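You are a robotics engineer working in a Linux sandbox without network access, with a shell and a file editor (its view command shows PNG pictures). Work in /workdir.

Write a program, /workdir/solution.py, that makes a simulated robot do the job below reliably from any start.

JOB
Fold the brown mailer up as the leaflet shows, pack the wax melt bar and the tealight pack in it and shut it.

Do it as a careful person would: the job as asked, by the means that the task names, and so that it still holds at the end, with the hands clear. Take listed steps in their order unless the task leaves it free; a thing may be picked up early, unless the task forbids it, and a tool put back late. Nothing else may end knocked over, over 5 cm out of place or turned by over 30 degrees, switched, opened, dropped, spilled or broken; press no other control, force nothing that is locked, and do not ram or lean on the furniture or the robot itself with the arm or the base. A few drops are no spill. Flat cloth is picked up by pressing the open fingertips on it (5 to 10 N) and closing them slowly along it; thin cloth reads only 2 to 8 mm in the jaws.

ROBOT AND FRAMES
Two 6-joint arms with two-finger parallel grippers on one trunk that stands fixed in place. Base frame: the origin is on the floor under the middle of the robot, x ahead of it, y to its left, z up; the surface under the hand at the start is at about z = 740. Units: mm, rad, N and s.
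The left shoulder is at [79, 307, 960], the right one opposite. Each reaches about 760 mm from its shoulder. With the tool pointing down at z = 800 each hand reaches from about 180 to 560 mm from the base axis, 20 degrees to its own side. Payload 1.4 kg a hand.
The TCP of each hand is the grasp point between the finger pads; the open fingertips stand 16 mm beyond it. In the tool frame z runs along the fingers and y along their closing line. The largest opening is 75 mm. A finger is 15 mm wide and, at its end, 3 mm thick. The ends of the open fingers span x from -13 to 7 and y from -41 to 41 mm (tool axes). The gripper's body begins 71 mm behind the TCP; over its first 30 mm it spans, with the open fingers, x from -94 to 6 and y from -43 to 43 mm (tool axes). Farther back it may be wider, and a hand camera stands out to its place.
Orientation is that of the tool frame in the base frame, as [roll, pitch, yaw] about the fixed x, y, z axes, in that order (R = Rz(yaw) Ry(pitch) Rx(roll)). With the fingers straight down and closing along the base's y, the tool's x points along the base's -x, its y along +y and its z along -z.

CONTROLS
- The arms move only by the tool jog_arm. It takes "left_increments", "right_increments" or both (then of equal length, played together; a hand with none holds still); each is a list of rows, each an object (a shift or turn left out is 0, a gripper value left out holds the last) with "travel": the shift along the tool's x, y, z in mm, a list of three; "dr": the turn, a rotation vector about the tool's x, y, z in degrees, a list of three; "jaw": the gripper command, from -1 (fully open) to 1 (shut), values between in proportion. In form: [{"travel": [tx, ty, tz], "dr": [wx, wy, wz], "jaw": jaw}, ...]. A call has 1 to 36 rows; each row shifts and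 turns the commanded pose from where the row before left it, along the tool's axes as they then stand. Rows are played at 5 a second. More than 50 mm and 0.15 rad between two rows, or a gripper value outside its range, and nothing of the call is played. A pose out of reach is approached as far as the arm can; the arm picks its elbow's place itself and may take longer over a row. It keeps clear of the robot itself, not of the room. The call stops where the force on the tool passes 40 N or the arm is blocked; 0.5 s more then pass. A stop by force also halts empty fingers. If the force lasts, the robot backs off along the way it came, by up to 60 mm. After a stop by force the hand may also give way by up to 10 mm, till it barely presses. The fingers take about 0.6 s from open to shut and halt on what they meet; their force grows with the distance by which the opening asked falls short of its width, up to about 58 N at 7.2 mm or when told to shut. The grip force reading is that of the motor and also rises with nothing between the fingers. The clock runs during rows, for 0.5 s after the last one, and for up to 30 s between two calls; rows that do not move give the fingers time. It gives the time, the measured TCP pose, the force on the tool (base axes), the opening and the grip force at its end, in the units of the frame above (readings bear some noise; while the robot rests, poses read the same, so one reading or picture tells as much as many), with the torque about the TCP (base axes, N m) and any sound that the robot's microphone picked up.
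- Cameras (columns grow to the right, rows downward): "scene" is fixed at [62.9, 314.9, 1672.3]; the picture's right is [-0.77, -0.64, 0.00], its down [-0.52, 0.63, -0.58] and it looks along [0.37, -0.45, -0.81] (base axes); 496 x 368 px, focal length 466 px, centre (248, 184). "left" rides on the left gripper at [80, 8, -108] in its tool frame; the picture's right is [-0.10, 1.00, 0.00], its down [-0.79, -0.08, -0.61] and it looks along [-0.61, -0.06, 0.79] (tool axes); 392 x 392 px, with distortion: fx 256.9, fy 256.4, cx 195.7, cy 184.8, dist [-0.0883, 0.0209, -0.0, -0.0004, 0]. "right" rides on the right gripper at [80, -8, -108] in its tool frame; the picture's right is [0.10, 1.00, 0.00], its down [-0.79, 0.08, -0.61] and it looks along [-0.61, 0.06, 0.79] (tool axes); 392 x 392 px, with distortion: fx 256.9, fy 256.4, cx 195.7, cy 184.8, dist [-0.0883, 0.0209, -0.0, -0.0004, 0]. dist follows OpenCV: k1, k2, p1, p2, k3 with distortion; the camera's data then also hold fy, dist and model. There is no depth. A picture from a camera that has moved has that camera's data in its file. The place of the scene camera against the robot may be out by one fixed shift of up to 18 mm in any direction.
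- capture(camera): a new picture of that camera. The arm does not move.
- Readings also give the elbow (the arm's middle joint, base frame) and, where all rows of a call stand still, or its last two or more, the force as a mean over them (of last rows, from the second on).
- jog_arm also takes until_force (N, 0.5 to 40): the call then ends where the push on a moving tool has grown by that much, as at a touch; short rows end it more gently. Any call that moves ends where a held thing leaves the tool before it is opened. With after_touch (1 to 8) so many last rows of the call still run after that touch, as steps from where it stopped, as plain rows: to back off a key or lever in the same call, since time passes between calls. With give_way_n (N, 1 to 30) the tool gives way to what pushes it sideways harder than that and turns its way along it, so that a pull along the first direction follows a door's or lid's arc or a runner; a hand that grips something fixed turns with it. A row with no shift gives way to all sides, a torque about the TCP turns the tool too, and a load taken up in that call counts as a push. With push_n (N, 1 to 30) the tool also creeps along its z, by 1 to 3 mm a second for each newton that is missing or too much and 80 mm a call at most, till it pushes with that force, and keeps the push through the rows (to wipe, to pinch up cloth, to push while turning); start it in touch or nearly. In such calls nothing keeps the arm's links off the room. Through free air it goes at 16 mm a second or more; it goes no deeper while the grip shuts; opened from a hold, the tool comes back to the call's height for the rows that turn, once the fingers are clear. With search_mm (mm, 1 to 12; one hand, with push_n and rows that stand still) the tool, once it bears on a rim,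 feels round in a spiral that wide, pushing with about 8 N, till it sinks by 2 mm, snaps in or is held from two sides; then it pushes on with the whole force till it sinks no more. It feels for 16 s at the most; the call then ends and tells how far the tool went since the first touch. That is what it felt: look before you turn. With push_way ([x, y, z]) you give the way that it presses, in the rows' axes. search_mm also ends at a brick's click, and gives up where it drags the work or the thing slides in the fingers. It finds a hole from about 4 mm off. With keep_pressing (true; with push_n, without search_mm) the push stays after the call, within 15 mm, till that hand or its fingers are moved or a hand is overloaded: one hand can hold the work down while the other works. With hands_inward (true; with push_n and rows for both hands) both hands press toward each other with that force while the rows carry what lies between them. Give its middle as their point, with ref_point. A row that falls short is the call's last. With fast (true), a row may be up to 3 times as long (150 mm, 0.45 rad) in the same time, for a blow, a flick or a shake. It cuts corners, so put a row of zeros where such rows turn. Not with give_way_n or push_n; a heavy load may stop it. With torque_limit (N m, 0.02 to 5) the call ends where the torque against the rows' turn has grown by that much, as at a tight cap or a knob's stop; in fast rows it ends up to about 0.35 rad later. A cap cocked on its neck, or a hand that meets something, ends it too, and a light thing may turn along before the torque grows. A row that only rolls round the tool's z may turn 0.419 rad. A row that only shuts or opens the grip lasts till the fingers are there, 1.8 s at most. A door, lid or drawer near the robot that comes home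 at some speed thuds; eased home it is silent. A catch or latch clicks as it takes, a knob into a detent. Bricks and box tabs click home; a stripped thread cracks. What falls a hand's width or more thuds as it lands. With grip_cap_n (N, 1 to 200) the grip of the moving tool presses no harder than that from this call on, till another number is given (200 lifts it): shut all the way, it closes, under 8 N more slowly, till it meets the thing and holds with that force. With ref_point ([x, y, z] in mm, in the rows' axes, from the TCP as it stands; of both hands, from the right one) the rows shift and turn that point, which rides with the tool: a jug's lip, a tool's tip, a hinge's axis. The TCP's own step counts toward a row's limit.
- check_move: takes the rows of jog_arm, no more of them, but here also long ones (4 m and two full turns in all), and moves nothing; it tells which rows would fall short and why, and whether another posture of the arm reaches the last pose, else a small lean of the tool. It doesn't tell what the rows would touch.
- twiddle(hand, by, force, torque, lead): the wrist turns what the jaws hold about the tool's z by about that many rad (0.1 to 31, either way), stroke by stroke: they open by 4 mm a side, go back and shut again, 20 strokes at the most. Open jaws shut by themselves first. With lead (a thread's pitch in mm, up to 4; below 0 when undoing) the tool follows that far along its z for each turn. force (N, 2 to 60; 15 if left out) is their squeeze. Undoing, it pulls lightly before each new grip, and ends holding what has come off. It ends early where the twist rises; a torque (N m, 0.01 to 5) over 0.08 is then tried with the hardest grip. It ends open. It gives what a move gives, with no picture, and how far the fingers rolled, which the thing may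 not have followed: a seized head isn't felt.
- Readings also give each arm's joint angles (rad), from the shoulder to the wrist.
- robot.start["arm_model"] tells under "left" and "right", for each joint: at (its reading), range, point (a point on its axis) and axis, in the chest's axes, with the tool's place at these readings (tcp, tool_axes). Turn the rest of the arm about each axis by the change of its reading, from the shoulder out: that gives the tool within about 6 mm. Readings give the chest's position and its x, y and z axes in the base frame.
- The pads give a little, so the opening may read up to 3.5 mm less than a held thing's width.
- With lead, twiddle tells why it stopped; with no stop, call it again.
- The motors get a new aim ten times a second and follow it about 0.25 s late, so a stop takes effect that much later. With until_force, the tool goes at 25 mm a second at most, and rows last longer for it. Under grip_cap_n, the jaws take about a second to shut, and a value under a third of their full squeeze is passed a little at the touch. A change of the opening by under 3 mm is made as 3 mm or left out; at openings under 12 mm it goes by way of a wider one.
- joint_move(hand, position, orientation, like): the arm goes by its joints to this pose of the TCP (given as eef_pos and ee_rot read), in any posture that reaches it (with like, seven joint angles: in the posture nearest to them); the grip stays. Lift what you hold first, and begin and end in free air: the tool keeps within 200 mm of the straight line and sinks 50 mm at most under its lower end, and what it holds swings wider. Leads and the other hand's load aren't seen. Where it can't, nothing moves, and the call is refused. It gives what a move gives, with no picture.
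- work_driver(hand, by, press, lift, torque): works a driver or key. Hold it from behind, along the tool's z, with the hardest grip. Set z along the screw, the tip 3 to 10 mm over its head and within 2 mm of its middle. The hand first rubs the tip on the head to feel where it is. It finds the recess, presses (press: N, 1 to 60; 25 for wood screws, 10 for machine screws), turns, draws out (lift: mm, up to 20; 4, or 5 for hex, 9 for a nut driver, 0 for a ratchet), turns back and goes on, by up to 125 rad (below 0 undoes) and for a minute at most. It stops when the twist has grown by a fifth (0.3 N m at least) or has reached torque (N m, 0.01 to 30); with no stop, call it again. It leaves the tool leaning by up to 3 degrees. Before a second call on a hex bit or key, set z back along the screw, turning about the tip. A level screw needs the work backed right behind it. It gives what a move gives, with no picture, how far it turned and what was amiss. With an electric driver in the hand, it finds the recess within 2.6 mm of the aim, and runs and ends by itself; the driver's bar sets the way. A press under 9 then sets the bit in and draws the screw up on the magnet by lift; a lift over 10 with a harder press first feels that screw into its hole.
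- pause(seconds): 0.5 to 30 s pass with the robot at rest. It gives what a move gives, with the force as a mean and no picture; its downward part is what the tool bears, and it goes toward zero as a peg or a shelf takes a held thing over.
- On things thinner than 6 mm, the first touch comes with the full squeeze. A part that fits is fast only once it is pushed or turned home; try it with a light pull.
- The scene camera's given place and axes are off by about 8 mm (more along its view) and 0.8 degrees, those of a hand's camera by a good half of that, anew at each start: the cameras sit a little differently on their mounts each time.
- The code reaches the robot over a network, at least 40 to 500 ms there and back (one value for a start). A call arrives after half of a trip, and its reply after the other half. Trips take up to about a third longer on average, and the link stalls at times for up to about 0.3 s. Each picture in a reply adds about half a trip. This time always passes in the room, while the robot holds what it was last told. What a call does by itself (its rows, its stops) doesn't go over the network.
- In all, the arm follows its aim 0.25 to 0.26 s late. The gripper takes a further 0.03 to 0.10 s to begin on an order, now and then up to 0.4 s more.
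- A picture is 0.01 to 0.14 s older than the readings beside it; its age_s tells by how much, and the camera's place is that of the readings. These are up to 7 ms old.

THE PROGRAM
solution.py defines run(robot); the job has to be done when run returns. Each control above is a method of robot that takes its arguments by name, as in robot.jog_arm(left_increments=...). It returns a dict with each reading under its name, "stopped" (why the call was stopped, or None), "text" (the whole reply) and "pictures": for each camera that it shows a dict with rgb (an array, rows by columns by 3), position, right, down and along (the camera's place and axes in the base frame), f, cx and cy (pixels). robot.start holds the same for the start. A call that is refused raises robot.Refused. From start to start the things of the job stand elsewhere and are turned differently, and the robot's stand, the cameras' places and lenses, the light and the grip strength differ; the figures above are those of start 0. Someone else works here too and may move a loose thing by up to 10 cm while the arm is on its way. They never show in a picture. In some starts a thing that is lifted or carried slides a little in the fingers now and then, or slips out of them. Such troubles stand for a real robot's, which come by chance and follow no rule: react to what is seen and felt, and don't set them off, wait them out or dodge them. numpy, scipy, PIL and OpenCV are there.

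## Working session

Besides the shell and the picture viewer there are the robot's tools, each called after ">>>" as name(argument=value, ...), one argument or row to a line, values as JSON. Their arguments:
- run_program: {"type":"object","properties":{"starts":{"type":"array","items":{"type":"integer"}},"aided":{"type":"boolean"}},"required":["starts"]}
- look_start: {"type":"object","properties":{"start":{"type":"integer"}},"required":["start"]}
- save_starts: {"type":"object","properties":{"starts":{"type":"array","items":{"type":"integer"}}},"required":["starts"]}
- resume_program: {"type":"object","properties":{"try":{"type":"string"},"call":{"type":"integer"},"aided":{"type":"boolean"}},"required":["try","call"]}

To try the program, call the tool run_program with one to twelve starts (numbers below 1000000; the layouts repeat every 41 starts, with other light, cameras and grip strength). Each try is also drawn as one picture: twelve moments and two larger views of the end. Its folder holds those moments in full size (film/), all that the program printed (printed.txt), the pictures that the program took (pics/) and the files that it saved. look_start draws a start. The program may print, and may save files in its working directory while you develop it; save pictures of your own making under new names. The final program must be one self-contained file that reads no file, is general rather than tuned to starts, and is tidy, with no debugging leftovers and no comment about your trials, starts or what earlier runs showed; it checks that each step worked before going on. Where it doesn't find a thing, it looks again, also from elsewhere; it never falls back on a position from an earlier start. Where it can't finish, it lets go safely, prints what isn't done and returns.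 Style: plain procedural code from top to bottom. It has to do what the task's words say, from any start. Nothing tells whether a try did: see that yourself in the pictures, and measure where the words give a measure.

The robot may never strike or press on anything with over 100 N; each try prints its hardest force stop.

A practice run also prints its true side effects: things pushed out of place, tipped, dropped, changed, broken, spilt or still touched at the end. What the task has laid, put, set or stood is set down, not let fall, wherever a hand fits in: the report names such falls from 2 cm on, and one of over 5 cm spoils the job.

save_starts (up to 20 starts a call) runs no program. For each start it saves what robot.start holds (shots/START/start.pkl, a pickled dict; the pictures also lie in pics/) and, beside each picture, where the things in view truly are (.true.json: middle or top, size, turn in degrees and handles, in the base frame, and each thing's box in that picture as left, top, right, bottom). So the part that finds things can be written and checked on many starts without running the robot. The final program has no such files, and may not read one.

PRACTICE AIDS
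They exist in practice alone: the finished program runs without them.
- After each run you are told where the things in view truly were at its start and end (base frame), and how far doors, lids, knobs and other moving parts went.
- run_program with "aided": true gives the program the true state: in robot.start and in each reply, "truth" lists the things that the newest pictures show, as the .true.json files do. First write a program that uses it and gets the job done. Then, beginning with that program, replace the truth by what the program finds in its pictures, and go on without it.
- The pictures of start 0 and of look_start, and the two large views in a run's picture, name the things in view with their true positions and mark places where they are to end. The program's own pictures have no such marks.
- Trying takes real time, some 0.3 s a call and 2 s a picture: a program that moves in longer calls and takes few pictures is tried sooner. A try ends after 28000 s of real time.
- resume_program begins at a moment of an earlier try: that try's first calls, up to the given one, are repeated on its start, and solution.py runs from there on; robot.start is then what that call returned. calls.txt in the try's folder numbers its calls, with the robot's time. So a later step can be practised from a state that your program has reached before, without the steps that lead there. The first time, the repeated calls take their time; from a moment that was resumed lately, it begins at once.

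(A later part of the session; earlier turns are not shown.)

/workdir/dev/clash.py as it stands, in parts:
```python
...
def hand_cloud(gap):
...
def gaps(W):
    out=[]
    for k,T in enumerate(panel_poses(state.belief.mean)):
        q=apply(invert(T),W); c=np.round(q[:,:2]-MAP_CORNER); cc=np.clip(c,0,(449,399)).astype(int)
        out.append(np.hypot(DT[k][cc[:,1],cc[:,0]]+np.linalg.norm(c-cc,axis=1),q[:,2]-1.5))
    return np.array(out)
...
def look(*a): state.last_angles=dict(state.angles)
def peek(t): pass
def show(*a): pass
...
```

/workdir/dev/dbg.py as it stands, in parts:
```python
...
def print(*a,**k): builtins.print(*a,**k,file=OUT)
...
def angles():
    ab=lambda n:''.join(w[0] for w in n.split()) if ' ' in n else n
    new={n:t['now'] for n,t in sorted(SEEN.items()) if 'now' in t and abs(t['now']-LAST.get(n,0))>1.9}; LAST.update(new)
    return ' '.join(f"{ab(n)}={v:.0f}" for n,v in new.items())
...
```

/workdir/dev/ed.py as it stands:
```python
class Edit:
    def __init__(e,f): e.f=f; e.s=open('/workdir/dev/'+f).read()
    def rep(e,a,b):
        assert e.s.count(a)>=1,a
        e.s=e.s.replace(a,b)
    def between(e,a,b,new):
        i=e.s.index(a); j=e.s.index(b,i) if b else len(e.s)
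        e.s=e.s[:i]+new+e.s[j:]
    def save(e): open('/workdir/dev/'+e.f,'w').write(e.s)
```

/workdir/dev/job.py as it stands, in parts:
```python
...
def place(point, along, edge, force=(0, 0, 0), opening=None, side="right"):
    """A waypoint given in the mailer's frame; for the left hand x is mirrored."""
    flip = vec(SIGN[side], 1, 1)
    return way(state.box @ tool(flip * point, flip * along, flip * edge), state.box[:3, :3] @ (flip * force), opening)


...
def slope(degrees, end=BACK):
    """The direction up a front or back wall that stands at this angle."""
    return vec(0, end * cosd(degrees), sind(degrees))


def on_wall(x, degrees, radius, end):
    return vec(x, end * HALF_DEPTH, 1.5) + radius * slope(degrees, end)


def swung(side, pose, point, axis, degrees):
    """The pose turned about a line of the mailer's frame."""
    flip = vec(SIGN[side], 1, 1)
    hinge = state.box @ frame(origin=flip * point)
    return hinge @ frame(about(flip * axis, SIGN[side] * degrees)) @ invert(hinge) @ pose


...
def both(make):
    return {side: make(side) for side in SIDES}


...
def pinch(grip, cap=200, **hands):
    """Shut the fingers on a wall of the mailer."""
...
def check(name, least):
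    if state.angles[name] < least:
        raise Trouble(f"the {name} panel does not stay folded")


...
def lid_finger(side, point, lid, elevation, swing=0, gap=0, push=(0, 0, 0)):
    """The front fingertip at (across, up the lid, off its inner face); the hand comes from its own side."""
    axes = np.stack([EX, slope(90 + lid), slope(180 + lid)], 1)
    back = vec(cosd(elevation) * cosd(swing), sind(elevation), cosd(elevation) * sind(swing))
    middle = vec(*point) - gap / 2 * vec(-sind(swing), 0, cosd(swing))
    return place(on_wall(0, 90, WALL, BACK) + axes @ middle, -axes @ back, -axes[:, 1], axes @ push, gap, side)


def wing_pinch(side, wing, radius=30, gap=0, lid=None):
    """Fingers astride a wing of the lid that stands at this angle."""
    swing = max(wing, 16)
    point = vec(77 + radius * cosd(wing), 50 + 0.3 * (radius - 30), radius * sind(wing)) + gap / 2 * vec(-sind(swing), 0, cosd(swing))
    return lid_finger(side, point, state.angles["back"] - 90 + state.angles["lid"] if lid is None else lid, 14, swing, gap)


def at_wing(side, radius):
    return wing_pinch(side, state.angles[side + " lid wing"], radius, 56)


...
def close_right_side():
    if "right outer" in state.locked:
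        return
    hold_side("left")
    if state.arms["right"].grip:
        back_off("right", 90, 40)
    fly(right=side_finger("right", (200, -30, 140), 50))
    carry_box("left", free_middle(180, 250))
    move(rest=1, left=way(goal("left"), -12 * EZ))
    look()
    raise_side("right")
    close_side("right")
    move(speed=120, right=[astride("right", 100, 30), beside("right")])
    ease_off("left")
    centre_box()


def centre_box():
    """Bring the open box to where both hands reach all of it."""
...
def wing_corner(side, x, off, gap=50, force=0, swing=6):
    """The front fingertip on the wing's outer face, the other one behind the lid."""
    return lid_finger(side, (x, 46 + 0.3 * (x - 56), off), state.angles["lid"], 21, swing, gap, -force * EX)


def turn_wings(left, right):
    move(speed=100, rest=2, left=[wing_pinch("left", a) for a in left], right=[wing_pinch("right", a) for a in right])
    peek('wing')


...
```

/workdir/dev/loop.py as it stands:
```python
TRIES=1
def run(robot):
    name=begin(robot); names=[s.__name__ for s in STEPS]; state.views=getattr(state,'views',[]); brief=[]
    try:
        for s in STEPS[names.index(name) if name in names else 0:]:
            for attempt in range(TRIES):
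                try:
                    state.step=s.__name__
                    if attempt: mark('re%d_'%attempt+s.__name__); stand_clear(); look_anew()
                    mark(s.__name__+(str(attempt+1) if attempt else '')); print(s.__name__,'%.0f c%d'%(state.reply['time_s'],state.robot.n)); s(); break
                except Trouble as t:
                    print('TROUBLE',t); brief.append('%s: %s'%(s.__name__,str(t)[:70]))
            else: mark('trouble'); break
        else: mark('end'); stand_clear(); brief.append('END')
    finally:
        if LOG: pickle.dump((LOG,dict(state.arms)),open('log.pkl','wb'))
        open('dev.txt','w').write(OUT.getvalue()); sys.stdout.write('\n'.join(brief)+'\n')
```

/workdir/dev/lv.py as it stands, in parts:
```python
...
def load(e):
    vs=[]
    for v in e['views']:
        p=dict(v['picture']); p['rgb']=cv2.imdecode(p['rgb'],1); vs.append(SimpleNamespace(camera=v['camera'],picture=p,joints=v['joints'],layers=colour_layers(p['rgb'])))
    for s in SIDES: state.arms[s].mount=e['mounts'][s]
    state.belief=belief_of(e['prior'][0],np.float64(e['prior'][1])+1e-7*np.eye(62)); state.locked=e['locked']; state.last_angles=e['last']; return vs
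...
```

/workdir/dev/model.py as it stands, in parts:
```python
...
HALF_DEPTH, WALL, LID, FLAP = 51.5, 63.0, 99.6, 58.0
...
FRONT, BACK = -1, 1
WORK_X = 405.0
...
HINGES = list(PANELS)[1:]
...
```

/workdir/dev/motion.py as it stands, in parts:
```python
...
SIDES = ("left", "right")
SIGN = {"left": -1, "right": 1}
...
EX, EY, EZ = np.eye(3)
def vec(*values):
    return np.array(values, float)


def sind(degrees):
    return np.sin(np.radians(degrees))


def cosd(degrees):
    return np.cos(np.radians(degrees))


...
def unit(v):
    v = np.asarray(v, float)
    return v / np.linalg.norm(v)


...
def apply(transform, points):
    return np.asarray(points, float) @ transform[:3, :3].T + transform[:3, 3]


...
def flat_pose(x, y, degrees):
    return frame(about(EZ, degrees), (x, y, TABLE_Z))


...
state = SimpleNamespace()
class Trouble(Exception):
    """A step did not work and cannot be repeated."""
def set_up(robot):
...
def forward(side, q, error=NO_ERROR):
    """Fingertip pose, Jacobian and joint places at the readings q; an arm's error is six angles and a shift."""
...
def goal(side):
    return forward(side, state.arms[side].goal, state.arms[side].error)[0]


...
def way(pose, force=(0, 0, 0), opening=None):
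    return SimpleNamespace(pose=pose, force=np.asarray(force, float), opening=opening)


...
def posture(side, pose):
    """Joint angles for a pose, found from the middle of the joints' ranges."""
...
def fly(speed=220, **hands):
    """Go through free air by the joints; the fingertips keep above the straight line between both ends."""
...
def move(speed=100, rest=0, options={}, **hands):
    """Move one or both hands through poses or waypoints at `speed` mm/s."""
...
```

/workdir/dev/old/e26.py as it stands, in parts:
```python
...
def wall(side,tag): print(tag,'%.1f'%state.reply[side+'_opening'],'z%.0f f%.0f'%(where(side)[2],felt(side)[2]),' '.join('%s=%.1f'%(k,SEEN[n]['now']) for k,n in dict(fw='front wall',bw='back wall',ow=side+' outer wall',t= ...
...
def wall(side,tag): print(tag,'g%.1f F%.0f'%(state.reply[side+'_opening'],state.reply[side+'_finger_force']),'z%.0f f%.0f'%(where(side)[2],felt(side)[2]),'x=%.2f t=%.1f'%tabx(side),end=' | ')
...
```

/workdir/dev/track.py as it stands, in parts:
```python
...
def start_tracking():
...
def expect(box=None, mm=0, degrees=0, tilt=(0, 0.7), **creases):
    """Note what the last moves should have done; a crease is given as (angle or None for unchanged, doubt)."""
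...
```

View /workdir/v/m.png

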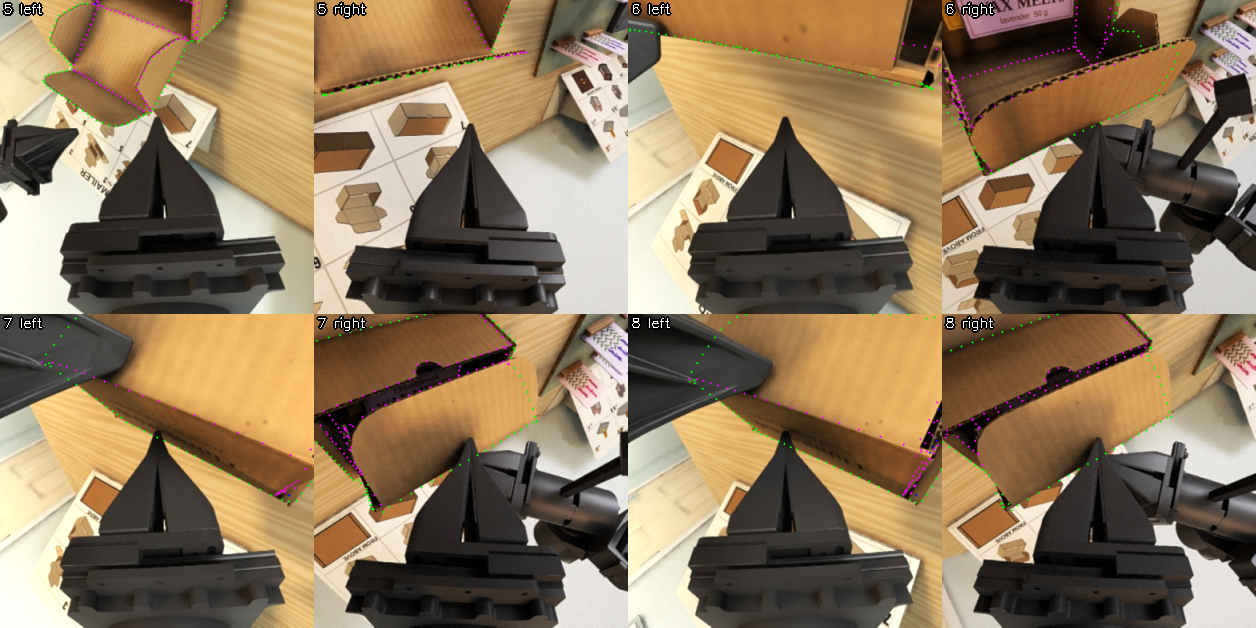

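View /workdir/runs/096_start12/film.png

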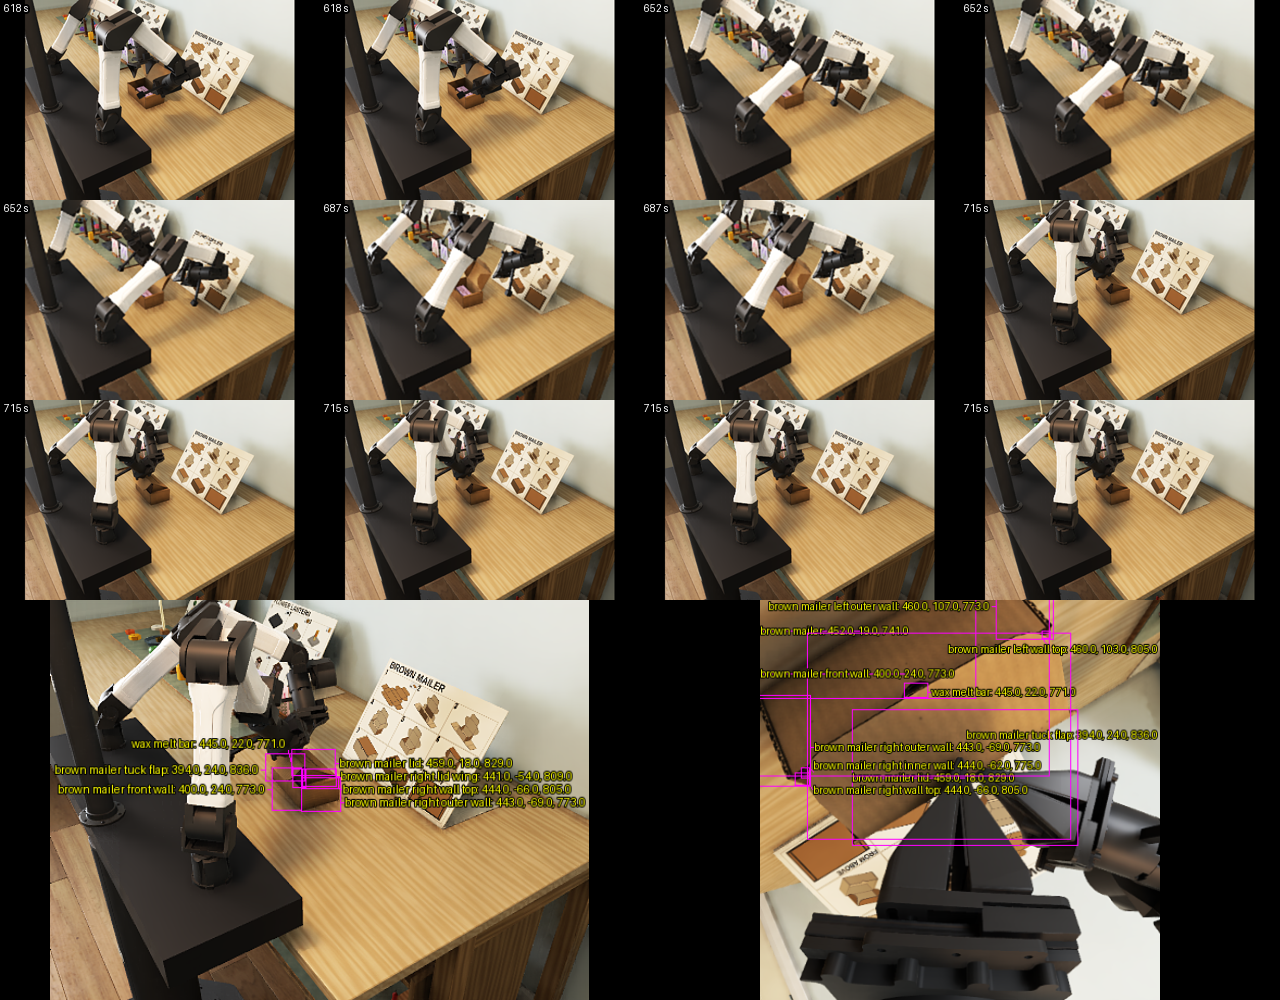

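```bash
cd /workdir/dev; python3 - <<'E'
from ed import Edit
e=Edit('job.py')
e.between("""    move(speed=30, options=dict(grip_cap_n=200), **both(lambda side: [wing_corner""","# ---------------------------------------------------------------- the whole job",'''    pinch("wing", 20, left=wing_corner("left", 50, 1.5, 0, swing=0))
    release_wing("right")
    move(speed=150, right=lid_finger("right", (190, 100, 50), state.angles["lid"], 30, 12))
    bend_lid_forward()
    release_wing("left")
    fly(left=backstop(50), right=over_ridge(30, 62, 60))
    expect(mm=8, degrees=4, lid=(30, 8), flap=(None, 6))
    look()


def release_wing(side):
    """Slide outward before opening wide, or the wing wedges between the pads as it springs back."""
    move(speed=30, options=dict(grip_cap_n=200), **{side: [wing_corner(side, 52, 15, 20)] * 3 + [wing_corner(side, 64, 18, 24), wing_corner(side, 82, 22, 32)]})
    move(speed=100, **{side: wing_corner(side, 140, 29)})
    state.arms[side].grip = None
    peek('released')


def bend_lid_forward():
    """The left hand turns the clamped lid over the box, so that it stays leaning forward."""
    held, lid = goal("left"), state.angles["lid"]
    move(speed=90, rest=12, left=[swung("left", held, on_lid(0, 0), EX, a - lid) for a in np.linspace(lid, 62, 8)])
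    peek('forward')
    move(speed=70, left=[swung("left", held, on_lid(0, 0), EX, a - lid) for a in (46, 30)])
    expect(mm=5, degrees=3, lid=(30, 5))
    look()


def on_lid(lid, up, off=0.0):
    return on_wall(0, 90, WALL, BACK) + up * slope(90 + lid) + off * slope(lid)


def backstop(away):
    """The left fingertips behind the back wall."""
    return place(vec(0, 57 + away, 50 + away), -vec(0.6, 0.3, 0.75), EX, opening=0, side="left")


def fingers_across(front, toward):
    """The right hand's open fingers, one behind the other: the front tip at a point, the rear one toward another."""
    across = unit(toward - front)
    down = np.cross(across, EX)
    return place(front + 25 * across - 3 * down, cosd(30) * down - sind(30) * EX, EX, opening=50)


def over_ridge(lid, flap, height=0, radius=38):
    """One fingertip on the tuck flap and the other on the lid."""
    front = on_lid(lid, LID) + radius * slope(90 + lid + flap) + 1.5 * slope(lid + flap)
    behind = np.sqrt(48 ** 2 - (radius * sind(flap)) ** 2) - radius * cosd(flap)
    return fingers_across(front + height * EZ, on_lid(lid, LID - behind, 1.5) + height * EZ)


def tuck_flap():
    """With the box backed by the left hand, the right one squeezes the tuck flap in and guides it behind the front wall."""
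    fly(left=backstop(50), right=over_ridge(state.angles["lid"], state.angles["flap"], 60))
    move(speed=70, left=[backstop(15), backstop(-4)], right=over_ridge(state.angles["lid"], state.angles["flap"], 25))
    expect(mm=5, degrees=2)
    look()
    lid, flap = state.angles["lid"], state.angles["flap"]
    ahead = np.clip(lid + 12, 44, 50)
    move(speed=40, rest=2, right=[over_ridge(lid, flap)] + [over_ridge(a, b) for a, b in zip(np.linspace(lid + 6, ahead, 5), np.linspace(flap + 6, 115, 5))])
    expect(mm=3, degrees=2, lid=(ahead, 5), flap=(112, 8))
    look()
    show('right'); show('left')
    for a in (52, 58, 65):
        move(speed=30, right=over_ridge(a, 115))
        peek('tuck %d' % a)
    move(speed=40, right=[fingers_across(on_lid(74, 66, 1.5) - 50 * EY, on_lid(74, 66, 1.5))])
    peek('tucked')
    move(speed=80, right=fingers_across(vec(0, -62, 150), vec(0, 0, 150)))
    expect(mm=6, degrees=3, lid=(73, 6), flap=(100, 6))
    look()


def press_lid():
    def finger(lid, off=1.5, force=0):
        point = on_lid(lid, 82, off)
        return way(fingers_across(point - 50 * EY, point).pose, -force * EZ)

    move(speed=60, right=[finger(state.angles["lid"], 20), finger(state.angles["lid"])])
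    move(speed=40, rest=15, right=[finger(85, force=4), finger(91, force=9)])
    peek('pressed')
    move(speed=60, right=[finger(90, 4), finger(90, 90)], left=[backstop(20), backstop(80)])
    expect(mm=6, degrees=3, lid=(91, 4), flap=(88, 4), **{side + " lid wing": (None, 2) for side in SIDES})
    look()


def shut_lid():
    if state.angles["lid"] > 86:
        return
    tuck_flap()
    press_lid()
    check("lid", 86)


''')
e.save()
E
for y in 0 45 -45; do echo "== $y"; python3 clash.py $y fold_wings shut_lid 2>&1 | cut -c1-220; done
```

```text
== 0
fold_wings
   [730, 72, 65]  l:finger-l lid wing 2@1/5 r:finger-r lid wing 0@1/5
   [732, 699]  l:finger-l lid wing 0@1/21 r:finger-flap 5@19/21
   [733, 699]  l:finger-flap 5@20/22 r:finger-flap 9@1/22
   [734, 699]  l:finger-flap 9@1/5
   [737, 714]  l:finger-l lid wing 0@1/10 r:finger-r lid wing 0@8/10
   [737, 716]  l:finger-l lid wing 0@1/4 r:finger-r lid wing 0@2/4
   [737, 717]  r:finger-r lid wing 0@1/17
   [738]  l:finger-l lid wing 0@2/9
   [739, 709]  l:finger-l lid wing 13@2/16
   [739, 714]  l:finger-l lid wing 0@8/10 r:finger-r lid wing 0@1/10
   [739, 716]  l:finger-l lid wing 0@2/4 r:finger-r lid wing 0@1/4
   [739, 717]  l:finger-l lid wing 0@1/17
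   [742, 72, 65]  l:finger-lid 0@1/5
   [743, 754]  r:finger-r lid wing 0@2/12
   [745, 763]  l:finger-l lid wing 0@4/35
   [745, 765]  l:finger-l lid wing 7@9/9
   [746, 754]  l:finger-l lid wing 0@3/12
shut_lid
   [831, 796]  l:finger-lid 0@7/7 HANDS 18
   [831, 801]  r:finger-lid 0@13/17 HANDS 8
   [831, 806]  r:finger-lid 0@5/5 HANDS 13
   [831, 806]  r:finger-lid 0@4/4
   [831, 806]  r:finger-lid 0@4/5
   [831, 808]  r:finger-lid 0@3/10
   [831, 810]  r:finger-lid 0@1/5
   [832, 821]  r:finger-lid 0@3/19
IK left miss 1 lean 16 [0.37, 1.21, 0.42, 1.23, 0.84, -0.89]
   [832, 823]  l:finger-lid 7@1/11 r:finger-lid 0@2/11
== 45
fold_wings
   [730, 72, 65]  l:finger-l lid wing 2@1/5 r:finger-r lid wing 0@1/5
   [732, 699]  l:finger-l lid wing 0@1/21 r:finger-flap 5@19/21
   [733, 699]  l:finger-flap 5@20/22 r:finger-flap 9@1/22
   [734, 699]  l:finger-flap 9@1/5
   [737, 714]  l:finger-l lid wing 0@1/10 r:finger-r lid wing 0@8/10
   [737, 716]  l:finger-l lid wing 0@1/4 r:finger-r lid wing 0@2/4
   [737, 717]  r:finger-r lid wing 0@1/17
   [738]  l:finger-l lid wing 0@2/9
   [739, 709]  l:finger-l lid wing 13@2/16
   [739, 714]  l:finger-l lid wing 0@8/10 r:finger-r lid wing 0@1/10
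   [739, 716]  l:finger-l lid wing 0@2/4 r:finger-r lid wing 0@1/4
   [739, 717]  l:finger-l lid wing 0@1/17
   [742, 72, 65]  l:finger-lid 0@1/5
   [743, 754]  r:finger-r lid wing 0@2/12
   [745, 763]  l:finger-l lid wing 0@4/35
   [745, 765]  l:finger-l lid wing 7@9/9
   [746, 754]  l:finger-l lid wing 0@3/12
shut_lid
   [831, 796]  l:finger-lid 0@7/7 HANDS 18
   [831, 801]  r:finger-lid 0@13/17 HANDS 8
   [831, 806]  r:finger-lid 0@5/5 HANDS 13
   [831, 806]  r:finger-lid 0@4/4
   [831, 806]  r:finger-lid 0@4/5
   [831, 808]  r:finger-lid 0@3/10
   [831, 810]  r:finger-lid 0@1/5
   [832, 821]  r:finger-lid 0@3/19
IK left miss 1 lean 16 [0.38, 1.21, 0.42, 1.2, 0.84, -0.87]
   [832, 823]  l:finger-lid 7@1/11 r:finger-lid 0@2/11
== -45
fold_wings
   [730, 72, 65]  l:finger-l lid wing 2@1/5 r:finger-r lid wing 0@1/5
   [732, 699]  l:finger-l lid wing 0@1/21 r:finger-flap 5@19/21
   [733, 699]  l:finger-flap 5@20/22 r:finger-flap 9@1/22
   [734, 699]  l:finger-flap 9@1/5
   [737, 714]  l:finger-l lid wing 0@1/10 r:finger-r lid wing 0@8/10
   [737, 716]  l:finger-l lid wing 0@1/4 r:finger-r lid wing 0@2/4
   [737, 717]  r:finger-r lid wing 0@1/17
   [738]  l:finger-l lid wing 0@2/9
   [739, 709]  l:finger-l lid wing 13@2/16
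   [739, 714]  l:finger-l lid wing 0@8/10 r:finger-r lid wing 0@1/10
   [739, 716]  l:finger-l lid wing 0@2/4 r:finger-r lid wing 0@1/4
   [739, 717]  l:finger-l lid wing 0@1/17
   [742, 72, 65]  l:finger-lid 0@1/5
   [743, 754]  r:finger-r lid wing 0@2/12
   [745, 763]  l:finger-l lid wing 0@4/35
   [745, 765]  l:finger-l lid wing 7@9/9
   [746, 754]  l:finger-l lid wing 0@3/12
shut_lid
   [831, 796]  l:finger-lid 0@7/7 HANDS 18
   [831, 801]  r:finger-lid 0@13/17 HANDS 8
   [831, 806]  r:finger-lid 0@5/5 HANDS 13
   [831, 806]  r:finger-lid 0@4/4
   [831, 806]  r:finger-lid 0@4/5
   [831, 808]  r:finger-lid 0@3/10
   [831, 810]  r:finger-lid 0@1/5
   [832, 821]  r:finger-lid 0@3/19
IK left miss 1 lean 16 [0.38, 1.21, 0.42, 1.2, 0.84, -0.87]
   [832, 823]  l:finger-lid 7@1/11 r:finger-lid 0@2/11
```

```bash
cd /workdir/dev; cat > t7.py <<'E'
import sys; sys.argv=['x']; __name__='x'
exec(open('clash.py').read())
from scipy.spatial import cKDTree
st=pickle.load(open('/workdir/shots/0/start.pkl','rb')); set_up(SimpleNamespace(start=st)); start_tracking()
A={n:(90,1) for n in HINGES}; A.update({'left top':(80,1),'right top':(80,1),'left inner':(99,1),'right inner':(99,1),'lid':(30,1),'flap':(62,1)})
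def rp(lid,flap,lean,h=0):
    front = on_lid(lid, LID) + 38 * slope(90 + lid + flap) + 1.5 * slope(lid + flap)
    behind = np.sqrt(48 ** 2 - (38 * sind(flap)) ** 2) - 38 * cosd(flap)
    across=unit(on_lid(lid,LID-behind,1.5)-front); down=np.cross(across,EX)
    return place(front+25*across-3*down+h*EZ,cosd(lean)*down-sind(lean)*EX,EX).pose
for al,edge in (((.6,.3,.75),EX),((.7,.36,.62),EX),((.75,.36,.55),EX),((.7,.4,.62),-EX),((.7,.36,.62),EY),((.75,.25,.6),EY),((.75,.3,.6),-EY)):
  for lean in (30,40):
    out=[]
    for x,y in ((405,0),(425,40),(385,-40)):
        expect(box=flat_pose(x,y,-90),**A)
        L=place(vec(0,56,44),-vec(*al),edge,side='left').pose; q,m,l=posture('left',L); H=hand_cloud(0); W=apply(L,H[:,:3]); G=gaps(W)
        d=[cKDTree(W).query(apply(rp(*a,lean),hand_cloud(50)[:,:3]))[0].min() for a in((30,62),(45,115),(65,115))]
        r=[posture('right',rp(*a,lean)) for a in((30,62),(65,115))]
        out.append('IK %.0f/%.0f j4 %.2f j5 %.2f j6 %.1f R %.0f/%.0f'%(m,l,q[3],q[4],q[5],max(a[1] for a in r),max(a[2] for a in r)))
    print(al,edge,lean,'hands',np.array(d),'finger %.0f body %.0f table %.0f'%(G[:,H[:,3]==1].min(),G[:,H[:,3]>1].min(),W[:,2].min()-740),' | '.join(out))
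E
python3 t7.py
```

```text
(0.6, 0.3, 0.75) [1. 0. 0.] 30 hands [11. 15. 47.] finger 4 body 20 table 40 IK 0/0 j4 1.21 j5 0.84 j6 -1.0 R 0/0 | IK 0/0 j4 1.37 j5 0.85 j6 -1.1 R 0/0 | IK 0/0 j4 1.10 j5 0.84 j6 -0.9 R 0/0
(0.6, 0.3, 0.75) [1. 0. 0.] 40 hands [12. 17. 51.] finger 4 body 20 table 40 IK 0/0 j4 1.21 j5 0.84 j6 -1.0 R 0/0 | IK 0/0 j4 1.37 j5 0.85 j6 -1.1 R 0/0 | IK 0/0 j4 1.10 j5 0.84 j6 -0.9 R 0/0
(0.7, 0.36, 0.62) [1. 0. 0.] 30 hands [31. 34. 58.] finger 4 body 23 table 39 IK 0/0 j4 1.36 j5 0.67 j6 -1.0 R 0/0 | IK 2/8 j4 1.50 j5 0.61 j6 -1.3 R 0/0 | IK 0/0 j4 1.16 j5 0.67 j6 -0.9 R 0/0
(0.7, 0.36, 0.62) [1. 0. 0.] 40 hands [32. 37. 57.] finger 4 body 23 table 39 IK 0/0 j4 1.36 j5 0.67 j6 -1.0 R 0/0 | IK 2/8 j4 1.50 j5 0.61 j6 -1.3 R 0/0 | IK 0/0 j4 1.16 j5 0.67 j6 -0.9 R 0/0
(0.75, 0.36, 0.55) [1. 0. 0.] 30 hands [39. 41. 59.] finger 4 body 22 table 32 IK 0/0 j4 1.33 j5 0.59 j6 -1.0 R 0/0 | IK 2/7 j4 1.50 j5 0.54 j6 -1.2 R 0/0 | IK 0/0 j4 1.09 j5 0.58 j6 -0.8 R 0/0
(0.75, 0.36, 0.55) [1. 0. 0.] 40 hands [40. 46. 59.] finger 4 body 22 table 32 IK 0/0 j4 1.33 j5 0.59 j6 -1.0 R 0/0 | IK 2/7 j4 1.50 j5 0.54 j6 -1.2 R 0/0 | IK 0/0 j4 1.09 j5 0.58 j6 -0.8 R 0/0
(0.7, 0.4, 0.62) [-1. -0. -0.] 30 hands [65. 51. 59.] finger 0 body 13 table 19 IK 0/0 j4 1.17 j5 0.69 j6 2.0 R 0/0 | IK 0/0 j4 1.37 j5 0.71 j6 1.8 R 0/0 | IK 0/3 j4 1.14 j5 0.66 j6 2.0 R 0/0
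(0.7, 0.4, 0.62) [-1. -0. -0.] 40 hands [67. 52. 59.] finger 0 body 13 table 19 IK 0/0 j4 1.17 j5 0.69 j6 2.0 R 0/0 | IK 0/0 j4 1.37 j5 0.71 j6 1.8 R 0/0 | IK 0/3 j4 1.14 j5 0.66 j6 2.0 R 0/0
(0.7, 0.36, 0.62) [0. 1. 0.] 30 hands [38. 29. 33.] finger 0 body 1 table 40 IK 1/32 j4 -0.37 j5 0.58 j6 -2.0 R 0/0 | IK 1/37 j4 -0.47 j5 0.50 j6 -2.0 R 0/0 | IK 1/27 j4 -0.28 j5 0.64 j6 -2.0 R 0/0
(0.7, 0.36, 0.62) [0. 1. 0.] 40 hands [43. 32. 34.] finger 0 body 1 table 40 IK 1/32 j4 -0.37 j5 0.58 j6 -2.0 R 0/0 | IK 1/37 j4 -0.47 j5 0.50 j6 -2.0 R 0/0 | IK 1/27 j4 -0.28 j5 0.64 j6 -2.0 R 0/0
(0.75, 0.25, 0.6) [0. 1. 0.] 30 hands [41. 32. 30.] finger 0 body 1 table 41 IK 1/27 j4 -0.50 j5 0.61 j6 -2.0 R 0/0 | IK 1/32 j4 -0.59 j5 0.53 j6 -2.0 R 0/0 | IK 0/22 j4 -0.41 j5 0.67 j6 -2.0 R 0/0
(0.75, 0.25, 0.6) [0. 1. 0.] 40 hands [45. 32. 31.] finger 0 body 1 table 41 IK 1/27 j4 -0.50 j5 0.61 j6 -2.0 R 0/0 | IK 1/32 j4 -0.59 j5 0.53 j6 -2.0 R 0/0 | IK 0/22 j4 -0.41 j5 0.67 j6 -2.0 R 0/0
(0.75, 0.3, 0.6) [-0. -1. -0.] 30 hands [66. 53. 57.] finger 5 body 19 table 41 IK 0/0 j4 1.25 j5 0.64 j6 0.2 R 0/0 | IK 0/3 j4 1.34 j5 0.65 j6 0.1 R 0/0 | IK 0/0 j4 1.01 j5 0.64 j6 0.3 R 0/0
(0.75, 0.3, 0.6) [-0. -1. -0.] 40 hands [69. 54. 56.] finger 5 body 19 table 41 IK 0/0 j4 1.25 j5 0.64 j6 0.2 R 0/0 | IK 0/3 j4 1.34 j5 0.65 j6 0.1 R 0/0 | IK 0/0 j4 1.01 j5 0.64 j6 0.3 R 0/0
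```

```bash
cd /workdir/dev; python3 - <<'E'
from ed import Edit
e=Edit('job.py')
e.rep("""return place(vec(0, 57 + away, 50 + away), -vec(0.6, 0.3, 0.75), EX, opening=0, side="left")""","""return place(vec(0, 59 + behind, 44) + away * vec(0.75, 0.15, 0.6), -vec(0.75, 0.3, 0.6), -EY, opening=0, side="left")""")
e.rep("def backstop(away):","def backstop(behind, away=0):")
e.rep("left=backstop(50)","left=backstop(15, 100)")
e.rep("left=[backstop(15), backstop(-4)]","left=[backstop(14), backstop(-4)]")
e.rep("left=[backstop(20), backstop(80)]","left=[backstop(12), backstop(12, 100)]")
e.save()
E
for y in 45 -45; do echo "== $y"; python3 clash.py $y fold_wings shut_lid 2>&1 | cut -c1-220 | tail -12; done; ./X 092_start12 crease_wings
```

```text
== 45
   [745, 765]  l:finger-l lid wing 7@9/9
   [746, 754]  l:finger-l lid wing 0@3/12
shut_lid
   [831, 796]  l:finger-back 2@9/9
   [831, 801]  r:finger-lid 0@13/17
   [831, 806]  r:finger-lid 0@5/5
   [831, 806]  r:finger-lid 0@4/4
   [831, 806]  r:finger-lid 0@4/5
   [831, 808]  r:finger-lid 0@3/10
   [831, 810]  r:finger-lid 0@1/5
   [832, 821]  r:finger-lid 0@3/19
   [832, 823]  l:finger-back 9@1/11 r:finger-lid 0@3/11
== -45
   [745, 765]  l:finger-l lid wing 7@9/9
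   [746, 754]  l:finger-l lid wing 0@3/12
shut_lid
   [831, 796]  l:finger-back 2@9/9
   [831, 801]  r:finger-lid 0@13/17
   [831, 806]  r:finger-lid 0@5/5
   [831, 806]  r:finger-lid 0@4/4
   [831, 806]  r:finger-lid 0@4/5
   [831, 808]  r:finger-lid 0@3/10
   [831, 810]  r:finger-lid 0@1/5
   [832, 821]  r:finger-lid 0@3/19
   [832, 823]  l:finger-back 9@1/11 r:finger-lid 0@3/11
resume 092_start12 call 314
```

>>> resume_program(
  try="092_start12",
  call=314,
  aided=true,
)

```text
start 12: the program ran to its end; ended at 745 s after 57 calls; force stops 0; side effects: none; picture: runs/097_start12/film.png
truly, at the start (base frame, mm): brown mailer middle [361.0, -154.0, 741.0], turned -60.0 degrees; wax melt bar middle [349.0, 264.0, 749.0], turned -127.0 degrees; brown mailer inside top [364.0, -152.0, 743.0], turned -60.0 degrees; tealight pack middle [375.0, -413.0, 749.0], turned -87.0 degrees; brown mailer left inner wall middle [268.0, 10.0, 741.0], turned to -0.0 degrees (shut 90.0, open 0.0); brown mailer left wall top middle [285.0, -19.0, 741.0], turned to -0.0 degrees (shut 90.0, open 0.0); brown mailer left outer wall middle [302.0, -50.0, 741.0], turned to -0.0 degrees (shut 90.0, open 0.0); brown mailer left back ear middle [379.0, -20.0, 741.0], turned to 0.0 degrees (shut 90.0, open 0.0); brown mailer left front ear middle [237.0, -101.0, 741.0], turned to -0.0 degrees (shut 90.0, open 0.0); brown mailer right front ear middle [343.0, -288.0, 741.0], turned to -0.0 degrees (shut 90.0, open 0.0); brown mailer front wall middle [289.0, -195.0, 741.0], turned to 0.0 degrees (shut 90.0, open 0.0); brown mailer left lid wing middle [454.0, 14.0, 741.0], turned to 0.0 degrees (shut 90.0, open 0.0); brown mailer right outer wall middle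 [420.0, -259.0, 741.0], turned to -0.0 degrees (shut 90.0, open 0.0); brown mailer right wall top middle [437.0, -289.0, 741.0], turned to -0.0 degrees (shut 90.0, open 0.0); brown mailer right inner wall middle [454.0, -318.0, 741.0], turned to -0.0 degrees (shut 90.0, open 0.0); brown mailer back wall middle [433.0, -113.0, 741.0], turned to -0.0 degrees (shut 90.0, open 0.0)
truly, at the end (base frame, mm): brown mailer middle [414.0, 17.0, 741.0], turned -88.0 degrees; wax melt bar middle [406.0, 19.0, 771.0], turned 92.0 degrees; tealight pack middle [406.0, 16.0, 752.0], turned -89.0 degrees; brown mailer tuck flap middle [358.0, 15.0, 859.0], turned to 51.5 degrees (shut 90.0, open 0.0); brown mailer lid middle [424.0, 17.0, 835.0], turned to 50.9 degrees (shut 90.0, open 0.0); brown mailer left lid wing middle [408.0, 89.0, 817.0], turned to 103.2 degrees (shut 90.0, open 0.0); brown mailer left wall top middle [411.0, 102.0, 805.0], turned to 79.8 degrees (shut 90.0, open 0.0); brown mailer back wall middle [465.0, 19.0, 773.0], turned to 91.2 degrees (shut 90.0, open 0.0); brown mailer left inner wall middle [411.0, 98.0, 775.0], turned to 99.4 degrees (shut 90.0, open 0.0); brown mailer left outer wall middle [411.0, 105.0, 773.0], turned to 89.7 degrees (shut 90.0, open 0.0); brown mailer right lid wing middle [413.0, -56.0, 817.0], turned to 98.9 degrees (shut 90.0, open 0.0); brown mailer front wall middle [363.0, 15.0, 773.0], turned to 90.9 degrees (shut 90.0, open 0.0); brown mailer right wall top middle [417.0, -68.0, 805.0], turned to 79.9 degrees (shut 90.0, open 0.0); brown mailer right outer wall middle [417.0, -71.0, 773.0], turned to 89.7 degrees (shut 90.0, open 0.0); mailer leaflet middle [725.0, -107.0, 873.0], turned -92.0 degrees; lavender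 pane middle [503.0, 420.0, 807.0], turned -90.0 degrees
truly, parts that move: brown mailer left inner wall turns from 90 (shut) to 0 (open) degrees: -0 at the start, -0 to 99.4 on the way, 99.4 at the end; brown mailer left wall top turns from 90 (shut) to 0 (open) degrees: -0 at the start, -0 to 79.9 on the way, 79.8 at the end; brown mailer left outer wall turns from 90 (shut) to 0 (open) degrees: -0 at the start, -0 to 89.7 on the way, 89.7 at the end; brown mailer left back ear turns from 90 (shut) to 0 (open) degrees: 0 at the start, 0 to 89.5 on the way, 89.5 at the end; brown mailer left front ear turns from 90 (shut) to 0 (open) degrees: -0 at the start, -0 to 89.5 on the way, 89.5 at the end; brown mailer right front ear turns from 90 (shut) to 0 (open) degrees: -0 at the start, -0 to 89.5 on the way, 89.5 at the end; brown mailer front wall turns from 90 (shut) to 0 (open) degrees: 0 at the start, 0 to 91.2 on the way, 90.9 at the end; brown mailer left lid wing turns from 90 (shut) to 0 (open) degrees: 0 at the start, 0 to 172 on the way, 103.2 at the end
shut_lid: the lid panel does not stay folded
```

```bash
cd /workdir/runs; cut -c1-220 097_start12/dev.txt | tail -n +8
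```

```text
    .in [406 0 y-89] llw=98 lid=-37 rlw=128
    .clamped 11.3 1.3 [404 8 y-92 t2] llw=102 rlw=163
  L3 c335 q0.58 [405 17 y-94 t1] llw=58
    .in [405 17 y-94 t1] llw=122 lid=-34
    .clamped 11.3 0.1 [405 17 y-94 t1] llw=164 rlw=166
    .released [405 17 y-94 t1] llw=172 rlw=99
    .forward [405 17 y-94 t1] back=91 lid=60
  L4 c347 q0.31 [410 15 y-87 t2] lid=29 | llw~93
    .released [411 15 y-86] llw=104 lid=24
  L5 c352 q0.59 [411 15 y-86]  | llw~93
shut_lid 712 c352
  L6 c356 q0.37 [411 15 y-86]  | llw~93
  L7 c359 q0.64 [415 17 y-87] flap=87 lid=50 | llw~93
 r goal [ -2.1 -12.  104.4] err [-1.3 -8.   7.4] felt [ 0.1  1.2 -1. ] [415 17 y-87] 
 l goal [ 3.2 61.  49. ] err [1.1 0.4 3. ] felt [ 0.7 -0.4 -1.2] [415 17 y-87] 
    .tuck 52 [415 17 y-87] flap=94 lid=58
    .tuck 58 [416 17 y-87] lid=64
    .tuck 65 [418 18 y-87] flap=91 lid=70
    .tucked [418 19 y-88] flap=82 lid=60
  L8 c366 q0.59 [416 18 y-88] flap=65 lid=37 | llw~93
    .pressed [415 17 y-88] flap=42 front=91 lid=87
  L9 c371 q0.64 [414 17 y-88] flap=52 lid=51 | llw~93
TROUBLE the lid panel does not stay folded
```

```bash
cd /workdir/dev; python3 - <<'E'
from ed import Edit
e=Edit('job.py')
e.between("def turn_wings(left, right):","def on_lid(",'''def expect_wing(side, angle, doubt):
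    expect(mm=4, degrees=2, lid=(None, 3), **{side + " lid wing": (angle, doubt)})


def crease_wings():
    """Each hand pinches a wing; they turn them in one after the other, as the arms would meet otherwise."""
    fly(**both(lambda side: at_wing(side, 110)))
    move(speed=100, **both(lambda side: at_wing(side, 85)))
    look()
    move(speed=70, **both(lambda side: [at_wing(side, 70), at_wing(side, 30)]))
    pinch("wing", 12, **both(lambda side: at_wing(side, 30)))
    expect(box=flat_pose(WORK_X, np.clip(state.box[1, 3], -50, 50), -90), mm=6, degrees=3)
    for left, right in (((45,) * 6, (45, 60, 75, 90, 102, 112)), ((45, 50, 60, 75, 90, 102, 112), (98, 84, 70, 58, 52, 52, 52)), ((100,), (58,))):
        move(speed=100, rest=2, left=[wing_pinch("left", a) for a in left], right=[wing_pinch("right", a) for a in right])
    expect_wing("left", 100, 5)


def leave_wing(side):
    move(speed=110, options=dict(grip_cap_n=200),
         **{side: [wing_pinch(side, 58, gap=30)] * 3 + [wing_pinch(side, 56, 85, 30), wing_pinch(side, 30, 90, 50), wing_corner(side, 140, 29)]})
    expect_wing(side, 57, 6)


def clamp_wings(*sides):
    """Push wings in from outside and clamp them nearly flat on the lid; a hand that has none to push holds against that."""
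    def stage(speed, *stages, rest=0):
        holders = {side: [way(goal(side), -force * SIGN[side] * state.box[:3, 0]) for *_, force, _ in stages] for side in SIDES}
        move(speed=speed, rest=rest, **holders | {side: [wing_corner(side, *values) for values in stages] for side in sides})

    look()
    stage(50, (125, 30, 50, 0, 6), (100, 30, 50, 0, 6), (86, 30, 50, 1, 6), (76, 30, 50, 2, 6), (67, 30, 50, 2.5, 6))
    stage(35, (58, 28, 38, 2, 4), (52, 18, 25, 1, 2))
    stage(20, (51, 10.5, 12.2, 0, 0), rest=8)
    peek('clamped')
    for side in sides:
        state.arms[side].grip = "wing"
        expect_wing(side, 163, 5)


def release_wing(side):
    """Slide outward before opening wide, or the wing wedges between the pads as it springs back."""
    move(speed=30, options=dict(grip_cap_n=200), **{side: [wing_corner(side, 52, 15, 20)] * 3 + [wing_corner(side, 64, 18, 24), wing_corner(side, 82, 22, 32)]})
    move(speed=100, **{side: wing_corner(side, 140, 29)})
    state.arms[side].grip = None
    expect_wing(side, 98, 7)
    look()
    check(side + " lid wing", 80)


def bend_lid_forward():
    """The left hand turns the clamped lid over the box, so that it stays leaning forward."""
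    held, lid = goal("left"), state.angles["lid"]
    move(speed=90, rest=12, left=[swung("left", held, on_lid(0, 0), EX, a - lid) for a in np.linspace(lid, 62, 8)])
    peek('forward')
    move(speed=70, left=[swung("left", held, on_lid(0, 0), EX, a - lid) for a in (44, 26)])
    expect(mm=5, degrees=3, lid=(26, 5), flap=(None, 4))
    look()


def fold_wings():
    """A wing that has been pressed flat stays past upright, and so goes inside the side wall."""
    if state.angles["lid"] > 10:
        return
    look()
    centre_box()
    if min(state.angles[side + " lid wing"] for side in SIDES) < 80:
        crease_wings()
        leave_wing("right")
        clamp_wings("right")
        move(speed=100, left=[wing_pinch("left", a) for a in (84, 70, 58)])
        leave_wing("left")
        clamp_wings("left")
    else:
        fly(**both(lambda side: wing_corner(side, 150, 30)))
        clamp_wings(*SIDES)
    pinch("wing", 20, left=wing_corner("left", 51, 1.5, 0, swing=0))
    release_wing("right")
    move(speed=150, right=lid_finger("right", (190, 100, 50), state.angles["lid"], 30, 12))
    bend_lid_forward()
    release_wing("left")


''')
e.between("def fingers_across(","# ---------------------------------------------------------------- the whole job",'''def fingers_across(front, toward, force=(0, 0, 0)):
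    """The right hand's open fingers, one behind the other: the front tip at a point, the rear one toward another."""
    across = unit(toward - front)
    down = np.cross(across, EX)
    return place(front + 25 * across - 3 * down, cosd(30) * down - sind(30) * EX, EX, force, 50)


def over_ridge(lid, flap, height=0, force=0, radius=38):
    """One fingertip on the tuck flap and the other on the lid; the push points at the lid's crease."""
    front = on_lid(lid, LID) + radius * slope(90 + lid + flap) + 1.5 * slope(lid + flap)
    behind = np.sqrt(48 ** 2 - (radius * sind(flap)) ** 2) - radius * cosd(flap)
    return fingers_across(front + height * EZ, on_lid(lid, LID - behind, 1.5) + height * EZ, force * unit(on_lid(0, 0) - front))


def over_lid(lid, up, off=1.5, force=0):
    return fingers_across(on_lid(lid, up, off) - 50 * EY, on_lid(lid, up, off), -force * EZ)


def tuck_flap():
    """With the box backed by the left hand, the right one squeezes the tuck flap in and guides it behind the front wall."""
    move(speed=70, left=[backstop(14), backstop(-4)], right=over_ridge(state.angles["lid"], state.angles["flap"], 25))
    expect(mm=5, degrees=2)
    look()
    lid, flap, force = state.angles["lid"], state.angles["flap"], 2.5
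    move(speed=40, rest=2, right=[over_ridge(lid, flap)] + [over_ridge(lid + (42 - lid) * np.sqrt(share), flap + (115 - flap) * share, 0, force * share)
                                                            for share in np.linspace(0.2, 1, 5)])
    for _ in range(5):
        expect(mm=2, degrees=1, lid=(44, 6), flap=(108, 12))
        look()
        show('right'); show('left')
        if state.angles["flap"] > 111:
            break
        force += min(0.16 * (117 - state.angles["flap"]), 2)
        move(speed=30, rest=3, right=over_ridge(42, 115, 0, force))
    else:
        raise Trouble("the tuck flap does not bend in")
    for a in (50, 57, 64):
        move(speed=30, right=over_ridge(a, 115, 0, force))
        peek('tuck %d' % a)
    move(speed=40, right=over_lid(74, 66, force=2))
    peek('tucked')
    move(speed=80, right=over_lid(74, 66, 45))
    expect(mm=6, degrees=3, lid=(72, 8), flap=(100, 8))
    look()
    check("flap", 82)


def press_lid():
    move(speed=60, right=[over_lid(state.angles["lid"], 82, 20), over_lid(state.angles["lid"], 82)])
    move(speed=40, rest=15, right=[over_lid(85, 82, force=4), over_lid(91, 82, force=9)])
    peek('pressed')
    move(speed=60, right=[over_lid(90, 82, 4), over_lid(90, 82, 90)], left=[backstop(12), backstop(12, 100)])
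    expect(mm=6, degrees=3, lid=(91, 4), flap=(88, 4), **{side + " lid wing": (None, 2) for side in SIDES})
    look()


def shut_lid():
    if state.angles["lid"] > 86:
        return
    centre_box()
    fly(left=backstop(15, 100), right=over_ridge(state.angles["lid"], state.angles["flap"], 60))
    look()
    if state.angles["lid"] < 60 or state.angles["flap"] < 82:
        tuck_flap()
    press_lid()
    check("lid", 86)


''')
e.rep("""    centre_box()
    fly(left=backstop""","""    fly(left=backstop""")
e.save()
E
python3 clash.py 0 fold_wings shut_lid 2>&1 | cut -c1-220 | grep -v "finger-[lr] lid wing [0-9@/]*$" | tail -22; sed -i 's/^TRIES=1/TRIES=2/' loop.py; ./X 092_start12 crease_wings
```

```text
fold_wings
   [764, 711]  l:finger-l lid wing 0@1/21 r:finger-flap 5@19/21
   [764, 711]  l:finger-flap 5@20/22 r:finger-flap 9@1/22
   [764, 711]  l:finger-flap 9@1/5
   [773, 72, 65]  l:finger-lid 0@1/5
   [774, 739]  r:finger-lid 0@2/12
   [776, 750]  l:finger-lid 0@2/35
   [777, 739]  l:finger-lid 0@3/12
shut_lid
   [851, 809]  l:finger-back 2@9/9
   [851, 813]  r:finger-flap 0@12/17
   [851, 822]  r:finger-flap 7@1/4
   [851, 822]  r:finger-flap 7@1/4
   [851, 822]  r:finger-flap 7@1/4
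   [851, 822]  r:finger-flap 7@1/4
   [851, 822]  r:finger-flap 7@1/4
  T the tuck flap does not bend in
resume 092_start12 call 314
```

>>> resume_program(
  try="092_start12",
  call=314,
  aided=true,
)

```text
start 12: the program ran to its end; ended at 793 s after 92 calls; force stops 0; side effects: order box flap is still touched; picture: runs/098_start12/film.png
truly, at the start (base frame, mm): brown mailer middle [361.0, -154.0, 741.0], turned -60.0 degrees; wax melt bar middle [349.0, 264.0, 749.0], turned -127.0 degrees; brown mailer inside top [364.0, -152.0, 743.0], turned -60.0 degrees; tealight pack middle [375.0, -413.0, 749.0], turned -87.0 degrees; brown mailer left inner wall middle [268.0, 10.0, 741.0], turned to -0.0 degrees (shut 90.0, open 0.0); brown mailer left wall top middle [285.0, -19.0, 741.0], turned to -0.0 degrees (shut 90.0, open 0.0); brown mailer left outer wall middle [302.0, -50.0, 741.0], turned to -0.0 degrees (shut 90.0, open 0.0); brown mailer left back ear middle [379.0, -20.0, 741.0], turned to 0.0 degrees (shut 90.0, open 0.0); brown mailer left front ear middle [237.0, -101.0, 741.0], turned to -0.0 degrees (shut 90.0, open 0.0); brown mailer right front ear middle [343.0, -288.0, 741.0], turned to -0.0 degrees (shut 90.0, open 0.0); brown mailer front wall middle [289.0, -195.0, 741.0], turned to 0.0 degrees (shut 90.0, open 0.0); brown mailer left lid wing middle [454.0, 14.0, 741.0], turned to 0.0 degrees (shut 90.0, open 0.0); brown mailer right outer wall middle [420.0, -259.0, 741.0], turned to -0.0 degrees (shut 90.0, open 0.0); brown mailer right wall top middle [437.0, -289.0, 741.0], turned to -0.0 degrees (shut 90.0, open 0.0); brown mailer right inner wall middle [454.0, -318.0, 741.0], turned to -0.0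 degrees (shut 90.0, open 0.0); brown mailer back wall middle [433.0, -113.0, 741.0], turned to -0.0 degrees (shut 90.0, open 0.0)
truly, at the end (base frame, mm): brown mailer middle [433.0, 16.0, 741.0], turned -92.0 degrees; wax melt bar middle [429.0, 19.0, 771.0], turned 87.0 degrees; tealight pack middle [427.0, 16.0, 752.0], turned -93.0 degrees; brown mailer tuck flap middle [393.0, 18.0, 868.0], turned to 74.8 degrees (shut 90.0, open 0.0); brown mailer back wall middle [484.0, 14.0, 773.0], turned to 91.2 degrees (shut 90.0, open 0.0); brown mailer lid middle [451.0, 16.0, 842.0], turned to 39.4 degrees (shut 90.0, open 0.0); brown mailer right lid wing middle [431.0, -57.0, 828.0], turned to 99.4 degrees (shut 90.0, open 0.0); brown mailer left lid wing middle [437.0, 88.0, 828.0], turned to 103.2 degrees (shut 90.0, open 0.0); brown mailer left wall top middle [437.0, 102.0, 805.0], turned to 79.8 degrees (shut 90.0, open 0.0); brown mailer right wall top middle [430.0, -69.0, 805.0], turned to 79.9 degrees (shut 90.0, open 0.0); brown mailer left inner wall middle [437.0, 98.0, 775.0], turned to 99.4 degrees (shut 90.0, open 0.0); brown mailer left outer wall middle [437.0, 105.0, 773.0], turned to 89.6 degrees (shut 90.0, open 0.0); brown mailer right outer wall middle [430.0, -72.0, 773.0], turned to 89.6 degrees (shut 90.0, open 0.0); brown mailer front wall middle [382.0, 18.0, 773.0], turned to 89.5 degrees (shut 90.0, open 0.0); mailer leaflet middle [725.0, -107.0, 873.0], turned -92.0 degrees; lavender pane middle [503.0, 420.0, 807.0], turned -90.0 degrees
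truly, parts that move: brown mailer left inner wall turns from 90 (shut) to 0 (open) degrees: -0 at the start, -0 to 99.4 on the way, 99.4 at the end; brown mailer left wall top turns from 90 (shut) to 0 (open) degrees: -0 at the start, -0 to 79.9 on the way, 79.8 at the end; brown mailer left outer wall turns from 90 (shut) to 0 (open) degrees: -0 at the start, -0 to 89.6 on the way, 89.6 at the end; brown mailer left back ear turns from 90 (shut) to 0 (open) degrees: 0 at the start, 0 to 89.5 on the way, 89.5 at the end; brown mailer left front ear turns from 90 (shut) to 0 (open) degrees: -0 at the start, -0 to 89.5 on the way, 89.5 at the end; brown mailer right front ear turns from 90 (shut) to 0 (open) degrees: -0 at the start, -0 to 89.5 on the way, 89.5 at the end; brown mailer front wall turns from 90 (shut) to 0 (open) degrees: 0 at the start, 0 to 89.5 on the way, 89.5 at the end; brown mailer left lid wing turns from 90 (shut) to 0 (open) degrees: 0 at the start, 0 to 172 on the way, 103.2 at the end
shut_lid: the flap panel does not stay folded
shut_lid: the flap panel does not stay folded
```

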